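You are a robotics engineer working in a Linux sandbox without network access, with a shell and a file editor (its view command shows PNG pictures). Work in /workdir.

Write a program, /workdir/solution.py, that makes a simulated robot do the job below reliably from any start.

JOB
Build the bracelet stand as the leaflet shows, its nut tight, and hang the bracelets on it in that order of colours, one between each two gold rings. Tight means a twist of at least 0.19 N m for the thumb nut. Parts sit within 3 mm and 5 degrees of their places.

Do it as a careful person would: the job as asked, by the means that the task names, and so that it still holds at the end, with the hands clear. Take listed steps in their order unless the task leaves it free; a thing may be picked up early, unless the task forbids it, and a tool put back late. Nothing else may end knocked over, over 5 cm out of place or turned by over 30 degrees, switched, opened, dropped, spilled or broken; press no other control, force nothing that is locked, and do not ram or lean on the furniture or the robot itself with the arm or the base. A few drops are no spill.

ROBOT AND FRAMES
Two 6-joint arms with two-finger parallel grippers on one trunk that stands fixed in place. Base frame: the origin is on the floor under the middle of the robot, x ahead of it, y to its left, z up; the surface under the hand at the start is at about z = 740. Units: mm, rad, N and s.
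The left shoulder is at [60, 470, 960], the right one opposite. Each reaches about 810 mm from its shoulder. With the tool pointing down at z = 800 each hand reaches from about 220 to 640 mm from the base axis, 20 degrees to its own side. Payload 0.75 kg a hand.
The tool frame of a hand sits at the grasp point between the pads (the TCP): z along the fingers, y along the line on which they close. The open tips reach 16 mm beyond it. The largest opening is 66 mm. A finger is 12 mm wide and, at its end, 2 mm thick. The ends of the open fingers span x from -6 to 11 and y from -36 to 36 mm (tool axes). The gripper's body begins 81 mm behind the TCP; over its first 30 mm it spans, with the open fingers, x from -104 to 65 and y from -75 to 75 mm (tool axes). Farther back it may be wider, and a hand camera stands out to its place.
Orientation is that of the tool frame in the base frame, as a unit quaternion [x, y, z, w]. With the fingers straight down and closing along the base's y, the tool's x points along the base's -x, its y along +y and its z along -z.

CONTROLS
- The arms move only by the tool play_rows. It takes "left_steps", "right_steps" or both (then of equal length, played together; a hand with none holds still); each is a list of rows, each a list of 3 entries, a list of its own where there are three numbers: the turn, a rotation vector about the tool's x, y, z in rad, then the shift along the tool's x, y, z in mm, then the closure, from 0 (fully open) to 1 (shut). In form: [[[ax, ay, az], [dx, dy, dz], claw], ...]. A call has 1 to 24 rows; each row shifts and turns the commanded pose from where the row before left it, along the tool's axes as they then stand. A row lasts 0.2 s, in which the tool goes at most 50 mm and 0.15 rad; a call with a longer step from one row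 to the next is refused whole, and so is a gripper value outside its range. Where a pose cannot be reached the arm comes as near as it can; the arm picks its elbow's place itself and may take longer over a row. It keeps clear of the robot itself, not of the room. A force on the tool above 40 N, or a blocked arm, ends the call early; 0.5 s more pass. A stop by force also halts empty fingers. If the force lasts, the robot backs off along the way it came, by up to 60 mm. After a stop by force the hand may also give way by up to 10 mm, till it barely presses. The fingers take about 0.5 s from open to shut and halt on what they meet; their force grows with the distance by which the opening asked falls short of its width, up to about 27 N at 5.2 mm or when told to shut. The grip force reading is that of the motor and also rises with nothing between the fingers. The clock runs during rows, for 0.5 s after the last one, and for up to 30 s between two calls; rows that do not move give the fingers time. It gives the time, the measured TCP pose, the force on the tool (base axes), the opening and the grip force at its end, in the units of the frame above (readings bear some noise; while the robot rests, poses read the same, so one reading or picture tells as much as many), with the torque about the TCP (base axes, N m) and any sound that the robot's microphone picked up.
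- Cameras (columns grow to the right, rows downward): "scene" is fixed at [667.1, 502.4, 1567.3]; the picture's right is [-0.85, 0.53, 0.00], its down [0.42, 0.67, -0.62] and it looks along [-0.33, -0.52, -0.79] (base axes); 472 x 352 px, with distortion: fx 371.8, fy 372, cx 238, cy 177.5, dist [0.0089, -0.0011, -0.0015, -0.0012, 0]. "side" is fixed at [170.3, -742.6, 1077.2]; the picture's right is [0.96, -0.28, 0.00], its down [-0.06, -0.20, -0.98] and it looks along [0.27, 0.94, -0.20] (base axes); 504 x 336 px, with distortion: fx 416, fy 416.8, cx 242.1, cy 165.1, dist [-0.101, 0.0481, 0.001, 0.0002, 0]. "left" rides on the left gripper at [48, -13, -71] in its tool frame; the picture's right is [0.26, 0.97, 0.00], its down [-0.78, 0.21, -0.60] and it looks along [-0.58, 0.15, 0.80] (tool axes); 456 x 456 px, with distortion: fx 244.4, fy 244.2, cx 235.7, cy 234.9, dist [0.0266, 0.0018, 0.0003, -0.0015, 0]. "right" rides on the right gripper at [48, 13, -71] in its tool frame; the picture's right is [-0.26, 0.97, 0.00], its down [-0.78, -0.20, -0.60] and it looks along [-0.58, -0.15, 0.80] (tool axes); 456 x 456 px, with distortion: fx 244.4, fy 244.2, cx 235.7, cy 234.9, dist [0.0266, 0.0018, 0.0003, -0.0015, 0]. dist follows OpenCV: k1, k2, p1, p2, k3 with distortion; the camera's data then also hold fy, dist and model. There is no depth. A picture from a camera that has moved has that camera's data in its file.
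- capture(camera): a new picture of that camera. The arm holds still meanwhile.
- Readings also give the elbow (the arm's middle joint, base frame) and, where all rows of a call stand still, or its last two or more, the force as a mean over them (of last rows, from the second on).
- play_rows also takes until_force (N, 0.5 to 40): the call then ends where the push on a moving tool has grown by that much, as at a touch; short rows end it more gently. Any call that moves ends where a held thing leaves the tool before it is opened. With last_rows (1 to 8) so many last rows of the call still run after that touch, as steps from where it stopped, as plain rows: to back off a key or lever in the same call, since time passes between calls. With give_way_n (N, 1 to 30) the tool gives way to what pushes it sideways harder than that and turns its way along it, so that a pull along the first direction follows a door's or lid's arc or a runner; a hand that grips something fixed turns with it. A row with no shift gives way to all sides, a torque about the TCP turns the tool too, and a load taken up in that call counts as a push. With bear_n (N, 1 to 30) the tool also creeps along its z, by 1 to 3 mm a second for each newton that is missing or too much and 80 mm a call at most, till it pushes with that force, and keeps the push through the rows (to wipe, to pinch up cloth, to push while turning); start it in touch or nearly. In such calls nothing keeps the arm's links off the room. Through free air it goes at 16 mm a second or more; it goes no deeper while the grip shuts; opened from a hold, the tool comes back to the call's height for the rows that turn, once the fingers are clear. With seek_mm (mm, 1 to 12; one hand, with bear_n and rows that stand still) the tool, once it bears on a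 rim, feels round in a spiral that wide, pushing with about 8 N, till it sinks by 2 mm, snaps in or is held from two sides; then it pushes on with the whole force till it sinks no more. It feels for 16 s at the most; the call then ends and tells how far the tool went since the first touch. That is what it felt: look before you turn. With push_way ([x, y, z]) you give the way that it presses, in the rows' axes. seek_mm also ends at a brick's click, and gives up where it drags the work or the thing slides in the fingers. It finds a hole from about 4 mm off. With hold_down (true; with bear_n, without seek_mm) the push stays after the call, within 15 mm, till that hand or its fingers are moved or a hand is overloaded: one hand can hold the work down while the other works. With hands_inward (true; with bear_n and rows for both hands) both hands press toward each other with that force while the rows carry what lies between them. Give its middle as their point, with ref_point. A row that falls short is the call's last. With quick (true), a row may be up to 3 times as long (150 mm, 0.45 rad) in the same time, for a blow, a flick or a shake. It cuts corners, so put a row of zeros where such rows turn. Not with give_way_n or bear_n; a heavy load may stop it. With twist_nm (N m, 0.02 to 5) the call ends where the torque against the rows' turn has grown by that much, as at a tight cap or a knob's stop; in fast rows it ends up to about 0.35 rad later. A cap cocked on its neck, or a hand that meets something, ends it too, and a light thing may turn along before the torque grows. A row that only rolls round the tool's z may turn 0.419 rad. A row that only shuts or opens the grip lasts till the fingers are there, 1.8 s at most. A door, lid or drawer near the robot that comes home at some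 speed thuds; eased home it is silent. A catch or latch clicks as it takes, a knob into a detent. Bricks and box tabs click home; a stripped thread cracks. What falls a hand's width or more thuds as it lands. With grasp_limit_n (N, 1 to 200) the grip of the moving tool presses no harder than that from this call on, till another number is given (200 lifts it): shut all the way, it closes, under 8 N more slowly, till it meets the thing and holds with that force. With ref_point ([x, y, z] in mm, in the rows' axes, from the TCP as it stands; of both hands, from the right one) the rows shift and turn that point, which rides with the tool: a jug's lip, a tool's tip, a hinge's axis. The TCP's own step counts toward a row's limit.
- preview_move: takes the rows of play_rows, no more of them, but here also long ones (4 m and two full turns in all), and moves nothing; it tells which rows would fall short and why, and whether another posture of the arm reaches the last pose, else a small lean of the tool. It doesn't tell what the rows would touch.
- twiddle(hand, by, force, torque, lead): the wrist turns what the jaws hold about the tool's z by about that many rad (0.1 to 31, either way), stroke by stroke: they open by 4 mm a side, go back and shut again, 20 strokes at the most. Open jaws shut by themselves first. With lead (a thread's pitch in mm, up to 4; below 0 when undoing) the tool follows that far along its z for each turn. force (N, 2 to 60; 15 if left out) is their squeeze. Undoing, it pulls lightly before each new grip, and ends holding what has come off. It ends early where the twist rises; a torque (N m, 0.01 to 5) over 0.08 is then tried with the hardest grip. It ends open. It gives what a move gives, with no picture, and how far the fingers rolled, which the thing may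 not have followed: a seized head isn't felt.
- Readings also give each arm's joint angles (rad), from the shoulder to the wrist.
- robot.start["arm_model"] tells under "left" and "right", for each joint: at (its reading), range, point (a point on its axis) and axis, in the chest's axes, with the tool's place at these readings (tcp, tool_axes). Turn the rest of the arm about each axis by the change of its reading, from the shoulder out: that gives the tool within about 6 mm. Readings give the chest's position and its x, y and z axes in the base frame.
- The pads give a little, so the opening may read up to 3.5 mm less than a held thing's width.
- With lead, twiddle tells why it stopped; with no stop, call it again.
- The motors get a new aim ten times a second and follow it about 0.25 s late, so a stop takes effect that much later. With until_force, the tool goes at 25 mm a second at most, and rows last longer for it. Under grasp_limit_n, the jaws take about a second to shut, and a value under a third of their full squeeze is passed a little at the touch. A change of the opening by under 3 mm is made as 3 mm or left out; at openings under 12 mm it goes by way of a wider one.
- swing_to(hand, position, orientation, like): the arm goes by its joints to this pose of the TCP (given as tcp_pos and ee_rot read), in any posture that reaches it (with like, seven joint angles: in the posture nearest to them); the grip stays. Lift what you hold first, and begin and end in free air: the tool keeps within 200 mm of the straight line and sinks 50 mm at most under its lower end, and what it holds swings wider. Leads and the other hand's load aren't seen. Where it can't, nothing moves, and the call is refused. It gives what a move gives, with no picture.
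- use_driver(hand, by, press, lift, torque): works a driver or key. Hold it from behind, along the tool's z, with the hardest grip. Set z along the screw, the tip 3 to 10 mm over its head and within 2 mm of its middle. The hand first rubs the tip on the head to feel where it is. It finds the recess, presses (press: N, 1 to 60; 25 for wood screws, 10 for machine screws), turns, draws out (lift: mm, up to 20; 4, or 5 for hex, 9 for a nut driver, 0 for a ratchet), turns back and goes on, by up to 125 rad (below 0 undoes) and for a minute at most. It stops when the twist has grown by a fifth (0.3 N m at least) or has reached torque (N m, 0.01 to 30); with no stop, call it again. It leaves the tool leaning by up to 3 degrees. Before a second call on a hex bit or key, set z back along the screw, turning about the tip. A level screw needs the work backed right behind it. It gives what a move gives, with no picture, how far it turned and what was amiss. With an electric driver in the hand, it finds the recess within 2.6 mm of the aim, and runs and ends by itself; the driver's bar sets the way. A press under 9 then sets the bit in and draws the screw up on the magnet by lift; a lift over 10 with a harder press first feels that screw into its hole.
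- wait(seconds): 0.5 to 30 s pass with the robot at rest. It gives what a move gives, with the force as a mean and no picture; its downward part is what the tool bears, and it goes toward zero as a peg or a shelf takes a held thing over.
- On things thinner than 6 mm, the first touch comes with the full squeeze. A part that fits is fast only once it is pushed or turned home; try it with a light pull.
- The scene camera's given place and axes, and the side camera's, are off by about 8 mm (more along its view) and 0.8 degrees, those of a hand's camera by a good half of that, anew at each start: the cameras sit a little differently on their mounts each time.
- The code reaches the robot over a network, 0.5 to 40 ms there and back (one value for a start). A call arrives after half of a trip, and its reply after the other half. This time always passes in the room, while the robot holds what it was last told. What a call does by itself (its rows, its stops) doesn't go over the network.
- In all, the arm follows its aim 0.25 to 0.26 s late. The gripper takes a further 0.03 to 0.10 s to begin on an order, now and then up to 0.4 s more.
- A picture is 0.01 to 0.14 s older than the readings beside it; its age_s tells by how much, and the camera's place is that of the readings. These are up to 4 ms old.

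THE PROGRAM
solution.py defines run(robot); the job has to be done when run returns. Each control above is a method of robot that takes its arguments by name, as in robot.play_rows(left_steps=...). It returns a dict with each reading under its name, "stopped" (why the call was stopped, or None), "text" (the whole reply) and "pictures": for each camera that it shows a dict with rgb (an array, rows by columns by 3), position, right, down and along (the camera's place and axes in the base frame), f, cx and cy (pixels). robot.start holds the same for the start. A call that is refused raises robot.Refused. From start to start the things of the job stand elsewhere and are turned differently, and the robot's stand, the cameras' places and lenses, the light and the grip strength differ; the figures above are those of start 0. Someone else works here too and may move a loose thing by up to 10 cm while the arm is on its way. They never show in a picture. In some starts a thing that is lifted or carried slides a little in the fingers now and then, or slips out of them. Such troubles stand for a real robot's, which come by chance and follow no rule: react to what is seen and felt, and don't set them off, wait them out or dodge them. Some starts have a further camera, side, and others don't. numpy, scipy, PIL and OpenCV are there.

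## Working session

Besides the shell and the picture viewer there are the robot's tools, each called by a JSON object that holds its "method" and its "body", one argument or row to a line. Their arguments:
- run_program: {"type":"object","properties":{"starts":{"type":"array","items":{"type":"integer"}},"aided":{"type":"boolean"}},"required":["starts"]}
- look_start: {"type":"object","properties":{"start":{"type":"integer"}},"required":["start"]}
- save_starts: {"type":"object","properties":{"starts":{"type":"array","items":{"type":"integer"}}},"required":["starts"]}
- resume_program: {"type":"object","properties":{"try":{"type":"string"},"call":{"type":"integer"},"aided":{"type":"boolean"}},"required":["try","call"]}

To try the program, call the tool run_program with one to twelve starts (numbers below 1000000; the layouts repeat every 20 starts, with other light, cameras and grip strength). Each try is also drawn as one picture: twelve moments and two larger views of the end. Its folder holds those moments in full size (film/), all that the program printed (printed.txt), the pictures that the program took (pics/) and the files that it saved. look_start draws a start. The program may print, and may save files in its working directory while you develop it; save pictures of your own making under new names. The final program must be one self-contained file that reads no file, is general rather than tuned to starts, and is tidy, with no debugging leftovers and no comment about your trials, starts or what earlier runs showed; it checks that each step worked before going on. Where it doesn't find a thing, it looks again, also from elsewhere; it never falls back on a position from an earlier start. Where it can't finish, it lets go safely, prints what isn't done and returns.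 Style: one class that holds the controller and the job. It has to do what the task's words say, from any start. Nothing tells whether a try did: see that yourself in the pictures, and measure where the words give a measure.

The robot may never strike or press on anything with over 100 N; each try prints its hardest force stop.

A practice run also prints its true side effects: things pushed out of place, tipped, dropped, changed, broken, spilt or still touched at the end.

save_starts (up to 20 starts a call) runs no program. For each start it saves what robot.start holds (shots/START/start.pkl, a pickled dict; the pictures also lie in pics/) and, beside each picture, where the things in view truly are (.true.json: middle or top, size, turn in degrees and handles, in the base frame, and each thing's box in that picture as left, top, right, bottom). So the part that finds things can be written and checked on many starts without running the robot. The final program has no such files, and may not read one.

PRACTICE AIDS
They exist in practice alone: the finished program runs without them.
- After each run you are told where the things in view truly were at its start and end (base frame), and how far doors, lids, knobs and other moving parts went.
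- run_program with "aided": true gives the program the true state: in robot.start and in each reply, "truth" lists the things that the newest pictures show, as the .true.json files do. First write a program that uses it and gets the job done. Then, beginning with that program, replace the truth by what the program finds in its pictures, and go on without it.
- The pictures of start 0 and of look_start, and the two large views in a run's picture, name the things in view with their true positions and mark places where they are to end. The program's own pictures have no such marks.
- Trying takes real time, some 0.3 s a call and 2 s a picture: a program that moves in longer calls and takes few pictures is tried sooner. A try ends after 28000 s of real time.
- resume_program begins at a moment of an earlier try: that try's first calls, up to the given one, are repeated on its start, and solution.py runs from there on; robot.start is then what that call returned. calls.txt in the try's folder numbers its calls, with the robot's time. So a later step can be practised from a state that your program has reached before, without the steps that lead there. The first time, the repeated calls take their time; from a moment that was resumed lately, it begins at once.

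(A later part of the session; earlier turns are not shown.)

View /workdir/v/a.png

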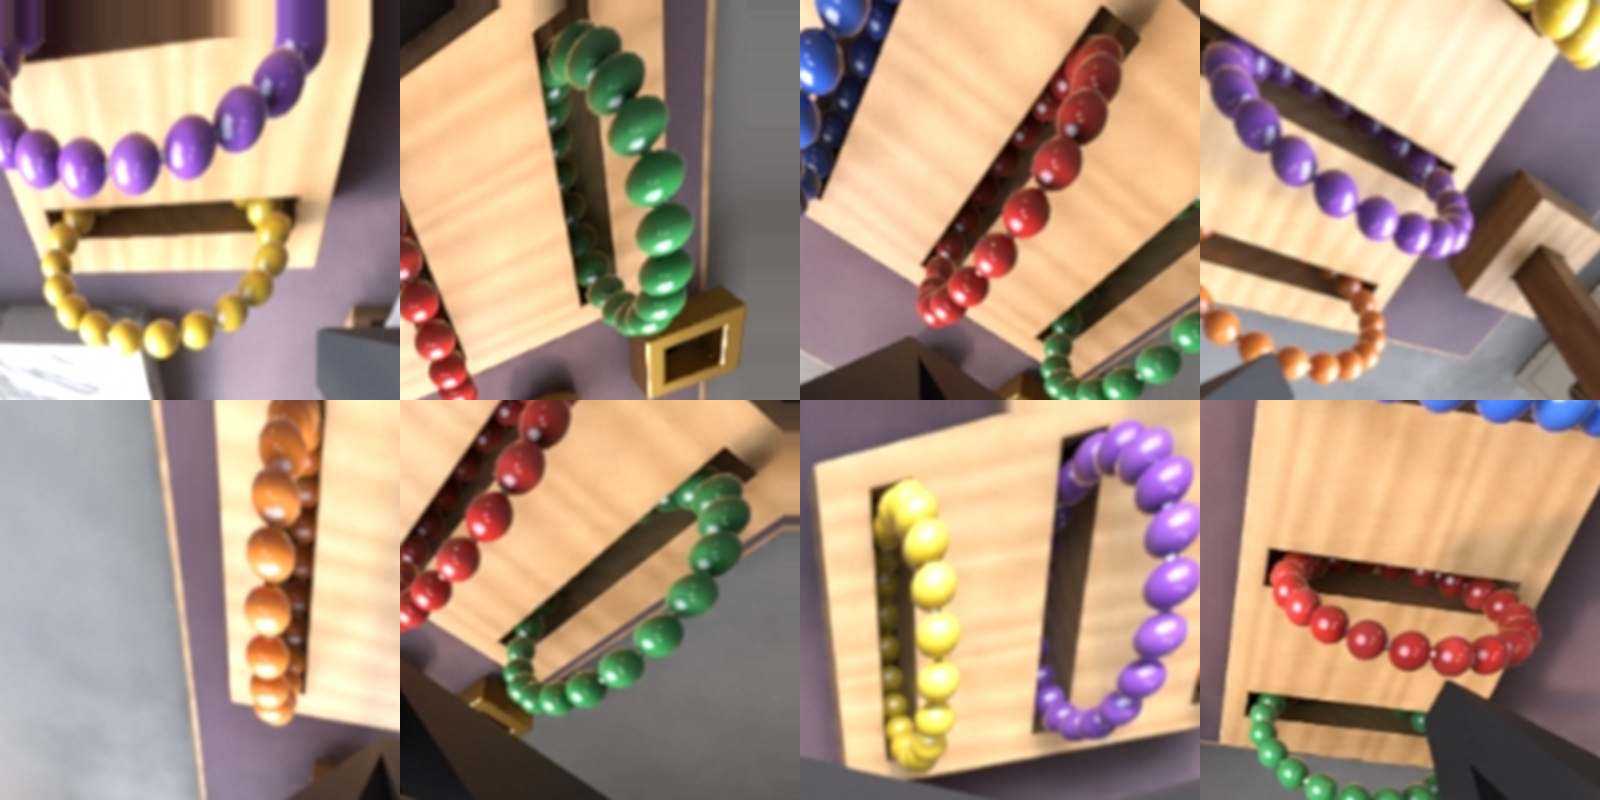

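```bash
cd /workdir; ls; ls src dev runs; wc -l src/*.py dev/debug.py; cat src/a_geometry.py
```

```text
all_true.txt
dev
pics
runs
shots
solution.py
src
start0
v
dev:
at3.pkl
b.sh
ba.pkl
core.py
debug.py
e1.py
e2.py
e3.py
e4.py
f1.py
f2.py
f3.py
fit0.py
kin.py
mont.py
t1.py
t10.py
t2.py
t3.py
t4.py
t5.py
t6.py
t7.py
t8.py
t9.py
vis0.py
x2.py
xlib.py

runs:
002_start1
003_start3
004_start3
004_start6
005_start3
006_start3
007_start3
008_start3
008_start6
009_start3
010_start3
011_start3
012_start3

src:
a_geometry.py
b_pictures.py
c_core.py
  341 src/a_geometry.py
  156 src/b_pictures.py
  415 src/c_core.py
   56 dev/debug.py
  968 total
"""Builds the bracelet stand and hangs the bracelets on it. Units: mm, rad, N, s."""
from itertools import product
from types import SimpleNamespace

import cv2
import numpy as np
from numpy.linalg import norm
from scipy.ndimage import gaussian_filter1d
from scipy.sparse.csgraph import dijkstra
from scipy.spatial import ConvexHull
from scipy.spatial.transform import Rotation

# ---------------------------------------------------------------- poses (4 x 4 matrices)

UP = np.array([0., 0., 1.])
DEG = np.pi / 180


def pose(place=(0, 0, 0), axes=np.eye(3)):
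    matrix = np.eye(4)
    matrix[:3, :3], matrix[:3, 3] = axes, place
    return matrix


def cross_matrix(v):
    return np.array([[0, -v[2], v[1]], [v[2], 0, -v[0]], [-v[1], v[0], 0]])


def turn(*vector):
    """The rotation matrix of a rotation vector."""
    angle = norm(vector) + 1e-12
    k = cross_matrix(vector) / angle
    return np.eye(3) + np.sin(angle) * k + (1 - np.cos(angle)) * k @ k


def inverse(a):
    return pose(-a[:3, :3].T @ a[:3, 3], a[:3, :3].T)


def motion(vector):
    """The pose of a six-vector: a shift and a rotation vector."""
    return pose(vector[:3], turn(*vector[3:]))


def between(a, b):
    """The six-vector that leads from pose a to pose b, in the axes of a."""
    step = inverse(a) @ b
    return np.r_[step[:3, 3], Rotation.from_matrix(step[:3, :3]).as_rotvec()]


def apply(a, points):
    return np.asarray(points, float) @ a[:3, :3].T + a[:3, 3]


def adjoint(a):
    axes = a[:3, :3]
    return np.block([[axes, cross_matrix(a[:3, 3]) @ axes], [np.zeros((3, 3)), axes]])


def raised(a, height):
    return pose(UP * height) @ a


def unit(v):
    return v / (norm(v, axis=-1, keepdims=True) + 1e-12)


def tool_axes(yaw, pitch, roll=0):
    """Fingers leaning from straight down by pitch, toward yaw, then rolled. In degrees."""
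    return (turn(0, 0, yaw * DEG) @ turn(0, -pitch * DEG, 0) @ np.diag([-1., 1., -1.])
            @ turn(0, 0, roll * DEG))


def spread(shift, angle):
    """The covariance of a pose, from standard deviations in mm and degrees."""
    return np.diag(np.r_[np.ones(3) * shift, np.ones(3) * angle * DEG] ** 2)


# ---------------------------------------------------------------- the arms

HANDS = ('left', 'right')
SIDE = {'left': 1, 'right': -1}
OTHER = {'left': 'right', 'right': 'left'}
SHOULDER = {hand: np.array([60., 470. * SIDE[hand], 960.]) for hand in HANDS}
JOINT_SIGNS = {'left': np.array([-1, 1, 1, -1, 1, -1]), 'right': np.ones(6)}
JOINT_LOW = np.array([-3.0, -1.75, 0.08, -3.0, -1.78, -3.0])
JOINT_HIGH = np.array([3.0, 1.17, 3.0, 3.0, 2.14, 3.0])
UPPER_ARM = np.array([60., 0., 300.])
FOREARM = 300.
WRIST_TO_TCP = 199.8
WIDEST = 66.


def chain(hand, q):
    """The tool's pose at the joint angles q, each joint's axis, and a point on each axis."""
    waist = turn(0, 0, q[0])
    upper, lower = waist @ turn(0, q[1], 0), waist @ turn(0, q[1] + q[2], 0)
    rolled = lower @ turn(0, 0, q[3])
    tool = rolled @ turn(0, q[4], 0) @ turn(0, 0, q[5])
    elbow = SHOULDER[hand] + upper @ UPPER_ARM
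    wrist = elbow + lower[:, 2] * FOREARM
    axes = np.array([UP, waist[:, 1], waist[:, 1], lower[:, 2], rolled[:, 1], tool[:, 2]])
    points = np.array([SHOULDER[hand], SHOULDER[hand], elbow, wrist, wrist, wrist])
    return pose(wrist + tool[:, 2] * WRIST_TO_TCP, tool), axes, points


def stretch(hand, tool):
    """How far the wrist is from the shoulder."""
    return norm(apply(tool, [0, 0, -WRIST_TO_TCP]) - SHOULDER[hand])


def joint_angles(hand, tool, near):
    """The joint angles for a tool pose that lie nearest to near, or None."""
    wrist = apply(tool, [0, 0, -WRIST_TO_TCP]) - SHOULDER[hand]
    span, upper = norm(wrist), norm(UPPER_ARM)
    if not 150 < span < 603:
        return None
    waist, lean = np.arctan2(wrist[1], wrist[0]), np.arccos(wrist[2] / span)
    shoulder = (lean - np.arccos((upper ** 2 + span ** 2 - FOREARM ** 2) / (2 * upper * span))
                - np.arctan2(UPPER_ARM[0], UPPER_ARM[2]))
    forearm = lean + np.arccos((FOREARM ** 2 + span ** 2 - upper ** 2) / (2 * FOREARM * span))
    rest = (turn(0, 0, waist) @ turn(0, forearm, 0)).T @ tool[:3, :3]
    bend = np.arccos(np.clip(rest[2, 2], -1, 1))
    both = [np.array([waist, shoulder, forearm - shoulder,
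                      np.arctan2(s * rest[1, 2], s * rest[0, 2]), s * bend,
                      np.arctan2(s * rest[2, 1], -s * rest[2, 0])]) for s in (1, -1)]
    q = min(both, key=lambda angles: abs(angles - near).sum())
    return q if np.all((JOINT_LOW < q) & (q < JOINT_HIGH)) else None


def weight_torques(hand, q):
    """About what the arm's own weight asks of each joint (N m)."""
    tool, axes, points = chain(hand, q)
    shoulder, elbow, wrist = points[1:4]
    links = ((0.8, 0.3 * shoulder + 0.7 * elbow, 2), (0.75, 0.45 * elbow + 0.55 * wrist, 3),
             (0.95, apply(tool, [-12, 0, -125]), 6))
    torques = np.zeros(6)
    for mass, centre, joints in links:
        lever = centre - points[:joints]
        torques[:joints] += 9.81e-3 * mass * (lever[:, 0] * axes[:joints, 1]
                                              - lever[:, 1] * axes[:joints, 0])
    return torques


# ---------------------------------------------------------------- shapes

PLANES = 14
BEAD_RADIUS, RING_RADIUS, BEADS = 5., 32.5, 18


def corners(x, y, z):
    """The corners of a box. Each extent is a pair of limits or a half width."""
    return np.array(list(product(*[e if np.ndim(e) else (-e, e) for e in (x, y, z)])), float)


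def box_edges(x, y, z, bottom=True):
    c = corners(x, y, z)
    return [(c[i], c[i | bit]) for i in range(8) for bit in (1, 2, 4)
            if not i & bit and (bottom or (i | bit) & 1)]


def outline(points):
    return list(zip(points, np.roll(points, -1, axis=0)))


def rectangle(x, y, z):
    return outline(corners(x, y, (z, z))[[0, 2, 6, 4]])


def circle(radius, axis, at, count=24):
    """Points round the y (1) or z (2) axis, at a place along it."""
    angles = np.arange(count) * 2 * np.pi / count
    return np.insert(radius * np.c_[np.cos(angles), np.sin(angles)], axis, at, axis=1)


def drum(radius, axis, start, end):
    return np.vstack([circle(radius, axis, start, 12), circle(radius, axis, end, 12)])


def around(centre, half):
    return centre - half, centre + half


def skin(points, spacing):
    """Points on the surface of the convex hull of points."""
    found = [points]
    for triangle in points[ConvexHull(points).simplices]:
        n = int(norm(triangle - np.roll(triangle, 1, axis=0), axis=1).max() / spacing) + 1
        found.append(np.array([(i, j, n - i - j) for i in range(n + 1)
                               for j in range(n + 1 - i)]) @ triangle / n)
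    found = np.vstack(found)
    return found[np.unique(np.round(found / spacing), axis=0, return_index=True)[1].tolist()
                 + list(range(len(points)))]


def shape(solids=(), edges=(), rods=(), beads=(), spacing=6):
    """A rigid thing: convex solids and beads that hide and collide, and what a camera sees of it.

    Edges are pairs of points; rods (two points and a radius) and beads show their outlines."""
    beads = np.reshape(beads, (-1, 3))
    planes = np.tile([0, 0, 0, -1e6], (len(solids) + len(beads), PLANES, 1))
    centres = [(points.min(0) + points.max(0)) / 2 for points in solids]
    for k, points in enumerate(solids):
        faces = np.unique(ConvexHull(points).equations.round(4), axis=0)
        planes[k, :len(faces)] = faces
    radii = [norm(points - centre, axis=1).max() for points, centre in zip(solids, centres)]
    points = [skin(points, spacing) for points in solids]
    points += [beads + BEAD_RADIUS * way for way in np.r_[np.eye(3), -np.eye(3)]]
    return SimpleNamespace(planes=planes, centres=np.array(centres + list(beads)),
                           radii=np.array(radii + [BEAD_RADIUS] * len(beads)),
                           points=np.vstack(points), edges=np.reshape(edges, (-1, 2, 3)),
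                           rods=[(np.array(a), np.array(b), r) for a, b, r in rods], beads=beads)


# The kit. The board's origin is on its mat, the foot's at the mouth of its hole, the post's at its
# lower end, and that of every other part in its middle.
TABLE = -12.
FOOT_HEIGHT = 26.
SHAFT_TOP, TENON_TOP, STUD_TOP = 134., 172., 185.
GOLD_RINGS = (23., 55., 87., 119.)
RACK_X, RACK_TOP = -8., 28.
SLOTS = (145., 195., 245., -145., -195., -245.)
ON_BOARD = {'foot': (60, 0, FOOT_HEIGHT), 'post': (103, -210, 2), 'bar': (-105, 0, 28)}


def board_shape():
    blocks = [(around(RACK_X, 47), around(195 * s, 70), (0, RACK_TOP)) for s in (1, -1)]
    blocks += [(around(103, 25), around(-210, 25), (0, 22))]
    blocks += [(around(-105 + 24.5 * a, 3.5), around(71 * b, 6), (0, 30))
               for a, b in product((1, -1), repeat=2)]
    edges = rectangle(138, 287.5, 0)
    edges += [edge for block in blocks for edge in box_edges(*block, bottom=False)]
    edges += [edge for y in SLOTS
              for edge in rectangle(around(RACK_X, 39.3), around(y, 5.9), RACK_TOP)]
    return shape([corners(*block) for block in blocks + [(140, 290, (TABLE, 0))]], edges,
                 spacing=40)


def bar_shape():
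    bands = [s * y + side for s, y, side in product((1, -1), GOLD_RINGS[1:], (1.4, -1.4))]
    edges = box_edges(20, 17, 20) + rectangle(6.65, 6.65, 20) + rectangle(6.65, 6.65, -20)
    edges += [edge for y in bands for edge in outline(circle(20.4, 1, y, 20))]
    return shape([corners(20, 17, 20), drum(20, 1, 17, 128), drum(20, 1, -128, -17)], edges,
                 [((0, 26 * s, 0), (0, 116 * s, 0), 20) for s in (1, -1)], spacing=8)


def sleeve_shape():
    walls = [(16, (9.6, 16), 8), (16, (-16, -9.6), 8), ((9.6, 16), 16, 8), ((-16, -9.6), 16, 8)]
    return shape([corners(*wall) for wall in walls],
                 box_edges(16, 16, 8) + rectangle(9.6, 9.6, 8) + rectangle(9.6, 9.6, -8))


def post_shape():
    shaft, tenon = (9, 9, (0, SHAFT_TOP)), (6, 6, (SHAFT_TOP, TENON_TOP))
    return shape([corners(*shaft), corners(*tenon), drum(3, 2, TENON_TOP, STUD_TOP)],
                 box_edges(*shaft) + box_edges(*tenon, bottom=False),
                 [((0, 0, TENON_TOP), (0, 0, STUD_TOP), 3)])


SHAPES = {
    'board': board_shape(),
    'foot': shape([corners(50, 80, (-FOOT_HEIGHT, 0))],
                  box_edges(50, 80, (-FOOT_HEIGHT, -0.3), bottom=False) + rectangle(9.65, 9.65, 0),
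                  spacing=40),
    'post': post_shape(),
    'sleeve': sleeve_shape(),
    'bar': bar_shape(),
    'nut': shape([drum(13, 2, -8, 8)],
                 outline(circle(13, 2, 8, 16)) + outline(circle(13, 2, -8, 16))
                 + outline(circle(3.2, 2, 8, 8)), [((0, 0, -8), (0, 0, 8), 13)]),
}
BRACELET = shape(beads=circle(RING_RADIUS, 1, 0, BEADS))

# The gripper. A finger's shape has its pad at y = 0; it lies on the side of y that its sign tells.
TIP = 16.
PAD_X = 4.
FINGER = np.array([(9, -0.1, TIP), (9, 1.6, TIP), (-1, -0.1, TIP), (-1, 1.6, TIP),
                   (19.1, 5.2, -35), (19.1, 24, -35), (-19.2, 4.9, -35), (-19.2, 24, -35),
                   (22, 7.5, -62), (22, 30, -52), (-27, 6.5, -55), (-27, 30, -55)])


def finger_shape(sign):
    points = FINGER * (1, sign, 1)
    knuckle = drum(9.5, 1, 5 * sign, 28 * sign) + (21, 0, -51.5)
    carriage = corners(21, sorted((6 * sign, 29 * sign)), (-81, -55))
    return shape([points[:8], points[4:], knuckle, carriage], points[[[0, 2], [1, 5], [2, 6]]],
                 spacing=4)


def palm_shape(side):
    blocks = [(22, 75, (-111, -81)), ((-66, -20), 18, (-130, -81)), ((-112, -62), 23, (-135, -95)),
              (32, 32, (-225, -111)), ((20, 66), sorted((-2 * side, -27 * side)), (-92, -66))]
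    return shape([corners(*block) for block in blocks], spacing=10)


FINGERS = {sign: finger_shape(sign) for sign in (1, -1)}
PALMS = {hand: palm_shape(SIDE[hand]) for hand in HANDS}
LINK = shape([drum(30, 2, 0, FOREARM)], spacing=25)

# What else there is to keep clear of, in the board's axes: the table and the leaflet's place.
SURROUNDINGS = shape([corners((-230, 600), 900, (TABLE - 60, TABLE)),
                      np.vstack([corners((195, 400), 310, (TABLE, TABLE)),
                                 corners((250, 400), 310, (260, 260))])], spacing=400)


def gather(placed):
    """Joins the solids of several (shape, pose, margin) in the base frame."""
    planes = np.concatenate([thing.planes @ inverse(at) - (0, 0, 0, margin)
                             for thing, at, margin in placed])
    centres = np.concatenate([apply(at, thing.centres) for thing, at, _ in placed])
    radii = np.concatenate([thing.radii + margin for thing, _, margin in placed])
    return planes, centres, radii


def hidden(eye, points, solids):
    """Which points cannot be seen from the eye."""
    planes, centres, radii = solids
    rays, to_centres = points - eye, centres - eye
    lengths = norm(rays, axis=1)
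    along = np.clip(unit(rays) @ to_centres.T, 0, lengths[:, None] - 0.3)
    miss = (to_centres ** 2).sum(1) - 2 * along * (unit(rays) @ to_centres.T) + along ** 2
    ray, solid = np.nonzero(miss < radii ** 2)
    rate = np.einsum('nkc,nc->nk', planes[solid, :, :3], rays[ray]) + 1e-12
    crossing = -(planes[solid] @ np.r_[eye, 1]) / rate
    enters = np.where(rate < 0, crossing, 0).max(1, initial=0)
    leaves = np.where(rate > 0, crossing, 1).min(1, initial=1)
    return np.isin(np.arange(len(points)), ray[enters < leaves])


def gap(points, solids, limit=40.):
    """The least distance from the points to the solids, up to the limit."""
    planes, centres, radii = solids
    near = norm(np.clip(centres, points.min(0), points.max(0)) - centres, axis=1) < radii + limit
    planes, centres, radii = planes[near], centres[near], radii[near]
    squares = (points ** 2).sum(1)[:, None] - 2 * points @ centres.T + (centres ** 2).sum(1)
    point, solid = np.nonzero(squares < (radii + limit) ** 2)
    flat = np.einsum('nkc,nc->nk', planes[solid, :, :3], points[point]) + planes[solid, :, 3]
    ball = np.sqrt(abs(squares[point, solid])) - radii[solid]
    return np.maximum(flat.max(1), ball).min(initial=limit)
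```

```bash
cd /workdir; cat src/b_pictures.py
```

```text
# ---------------------------------------------------------------- pictures

def camera_pose(picture):
    axes = np.array([picture['right'], picture['down'], picture['along']]).T
    return pose(picture['position'], Rotation.from_matrix(axes).as_matrix())


def project(picture, points):
    """The pixels of points given in the camera's axes."""
    x, y = np.moveaxis(points[..., :2] / np.maximum(points[..., 2:], 1e-3), -1, 0)
    k1, k2, p1, p2, k3 = picture['dist']
    r2 = np.minimum(x * x + y * y, 2.5)
    scale = 1 + r2 * (k1 + r2 * (k2 + r2 * k3))
    u = x * scale + 2 * p1 * x * y + p2 * (r2 + 2 * x * x)
    v = y * scale + 2 * p2 * x * y + p1 * (r2 + 2 * y * y)
    return np.stack([picture['f'] * u + picture['cx'], picture['fy'] * v + picture['cy']], -1)


def in_view(picture, points, border=4):
    size = np.array(picture['rgb'].shape[1::-1])
    pixels = project(picture, points)
    return (points[..., 2] > 15) & np.all((pixels > border) & (pixels < size - 1 - border), -1)


def pick(image, pixels):
    pixels = pixels.astype(np.float32)
    return cv2.remap(image, pixels[..., 0], pixels[..., 1], cv2.INTER_LINEAR,
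                     borderMode=cv2.BORDER_REPLICATE)


def contour(picture, thing, eye, spacing):
    """Points along a shape's edges and outlines as seen from the eye, about spacing pixels apart.

    Also gives their tangents and the number of the line that each lies on."""
    lines = [thing.edges]
    for a, b, radius in thing.rods:
        axis = unit(b - a)
        out = eye - a - axis * ((eye - a) @ axis)
        ratio = min(radius / norm(out), 1)
        for side in (1, -1):
            way = ratio * unit(out) + side * np.sqrt(1 - ratio ** 2) * np.cross(axis, unit(out))
            lines.append([(a + radius * way, b + radius * way)])
    lines = np.concatenate(lines)
    rays = unit(lines - eye)
    counts = (norm(rays[:, 0] - rays[:, 1], axis=1) * picture['f'] / spacing + 0.5).astype(int)
    line = np.repeat(np.arange(len(lines)), counts)
    share = (np.arange(len(line)) - np.repeat(np.cumsum(counts) - counts, counts) + 1)
    along = (lines[:, 1] - lines[:, 0])[line]
    points, tangents = lines[line, 0] + along * (share / (counts[line] + 1))[:, None], unit(along)
    if len(thing.beads):
        sight = unit(eye - thing.beads)[:, None]
        across = unit(np.cross(sight, (0.3, 0.1, 0.9)))
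        ring = circle(1, 2, 0, 10)
        out = ring[:, :1] * across + ring[:, 1:2] * np.cross(sight, across)
        points = (thing.beads[:, None] + BEAD_RADIUS * out).reshape(-1, 3)
        tangents = np.cross(sight, out).reshape(-1, 3)
        line = np.repeat(np.arange(len(thing.beads)), len(ring))
    return points, tangents, line


def image_motion(picture, at, points, tangents):
    """Pixels and normals of contour points of a thing whose pose in the camera is at, and how
    the pixels move with that pose."""
    seen = apply(at, points)
    pixels = project(picture, seen)
    along = unit(project(picture, apply(at, points + 0.1 * tangents)) - pixels)
    slopes = np.concatenate([np.broadcast_to(np.eye(2), (len(seen), 2, 2)),
                             -seen[:, :2, None] / seen[:, 2:, None]], axis=2)
    slopes = slopes * picture['f'] / seen[:, 2:, None] @ at[:3, :3]
    jacobian = np.concatenate([slopes, np.cross(points[:, None], slopes)], axis=2)
    return pixels, along @ [[0, 1], [-1, 0]], jacobian


def edge_strength(picture, level):
    """Edge strength above its surroundings, for eight normals, at 1 / 2 ** level of full size."""
    if 'strength' not in picture:
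        image = cv2.GaussianBlur(np.log(picture['rgb'].astype(np.float32) + 15), (0, 0), 0.7)
        dx, dy = (cv2.Sobel(image, -1, *order, scale=1 / 8) for order in ((1, 0), (0, 1)))
        xx, xy, yy = (cv2.transform(a, np.ones((1, 3))) for a in (dx * dx, dx * dy, dy * dy))
        size = np.sqrt(xx + yy) + 1e-6
        size = size / (size + 0.03 + cv2.GaussianBlur(size, (0, 0), 4)) / size ** 2
        maps = [np.maximum((xx - yy) * np.cos(a) + 2 * xy * np.sin(a), 0) * size
                for a in np.arange(8, dtype=np.float32) * np.float32(np.pi / 4)]
        pyramid = [cv2.GaussianBlur(np.dstack(maps), (0, 0), 0.7)]
        for _ in range(3):
            pyramid.append(cv2.pyrDown(pyramid[-1]))
        picture['strength'] = [(a - cv2.blur(a, (11, 11))) * 1.6 ** k for k, a in enumerate(pyramid)]
    return picture['strength'][level]


def rough_fits(picture, at, covariance, points, tangents, random):
    """Searches the poses that the covariance allows for those whose contour lies on edges."""
    pixels, normals, jacobian = image_motion(picture, at, points, tangents)
    bins = np.rint(np.arctan2(normals[:, 1], normals[:, 0]) * 8 / np.pi).astype(int) % 8
    moves = (jacobian @ np.linalg.cholesky(covariance)).reshape(-1, 6)
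    _, sizes, modes = np.linalg.svd(moves / np.sqrt(len(points)), full_matrices=False)
    blur, tried = max(norm(sizes), 1.), random.normal(size=(2000, 6)) * 1.3 * (sizes > 0.4)
    while True:
        blur *= 0.6
        level = int(np.clip(np.log2(blur / 1.2), 0, 3))
        strength = edge_strength(picture, level)
        shifted = (pixels + (tried @ modes @ moves.T).reshape(len(tried), -1, 2)) / 2 ** level
        u, v = (np.clip(shifted[..., k] + 0.5, 0, strength.shape[1 - k] - 1).astype(int)
                for k in (0, 1))
        score = strength[v, u, bins].mean(1) - 0.001 * (tried ** 2).sum(1)
        best = tried[np.argsort(-score)[:40]]
        if blur < 0.5:
            return at @ motion(np.linalg.cholesky(covariance) @ (best[:5].mean(0) @ modes))
        jitter = np.minimum(0.45 * blur / (sizes + 1e-9), 0.7) * (sizes > 0.4)
        tried = np.vstack([best, np.repeat(best, 20, axis=0) + random.normal(size=(800, 6)) * jitter])


def find_edges(picture, pixels, normals, reach):
    """Looks along each normal for the likeliest edge within reach: its pixel and its weight."""
    if 'linear' not in picture:
        picture['linear'] = (picture['rgb'].astype(np.float32) / 255) ** 2.2
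    steps = np.arange(-reach - 2, reach + 2.1, 0.25)
    line = pixels[:, None] + normals[:, None] * steps[:, None]
    along = (normals @ [[0, 1], [-1, 0]])[:, None]
    profile = sum(pick(picture['linear'], line + k * along) for k in (-1, 0, 1)) / 3
    slope = 4 * norm(gaussian_filter1d(profile, 2, axis=1, order=1), axis=2)
    before, here, after = slope[:, :-2], slope[:, 1:-1], slope[:, 2:]
    steps = steps[1:-1]
    score = ((here >= before) & (here > after) & (abs(steps) <= reach)) * np.sqrt(here) \
        * np.exp(-0.5 * (steps / (0.6 * reach)) ** 2)
    index = np.arange(len(pixels)), score.argmax(1)
    a, b, c = before[index], here[index], after[index]
    found = steps[index[1]] + 0.125 * np.clip((a - c) / (a - 2 * b + c - 1e-12), -1, 1)
    contrast = b / (norm(profile.mean(1), axis=1) + 0.02) * (score[index] > 0)
    return pixels + normals * found[:, None], np.clip((contrast - 0.05) / 0.15, 0, 1)


def fine_fit(picture, at, prior, covariance, points, tangents, line):
    """Fits a pose to the edges near its contour.

    Gives the pose, the information and the gradient about the prior, and the share that fitted."""
    stiffness = np.linalg.inv(covariance)
    crowd = np.bincount(line)[line]
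    for reach, tolerance in ((3, 1.5), (2.5, 0.9), (2, 0.6), (2, 0.6)):
        pixels, normals, jacobian = image_motion(picture, at, points, tangents)
        found, weights = find_edges(picture, pixels, normals, reach)
        for _ in range(3):
            pixels, normals, jacobian = image_motion(picture, at, points, tangents)
            rows = np.einsum('nc,nck->nk', normals, jacobian)
            bias = 0.2 ** 2 + (0.12 * norm(rows[:, :3], axis=1)) ** 2
            errors = ((found - pixels) * normals).sum(1)
            agrees = weights / (1 + errors ** 2 / (tolerance ** 2 + bias)) ** 1.5
            weighted = rows.T * agrees / (0.3 ** 2 + bias * (1 + crowd / 2))
            information, offset = weighted @ rows, between(prior, at)
            gradient = weighted @ errors + information @ offset
            at = at @ motion(np.linalg.solve(information + stiffness,
                                             weighted @ errors - stiffness @ offset))
    return SimpleNamespace(pose=at, information=information, gradient=gradient,
                           share=agrees.mean(), count=agrees.sum())
```

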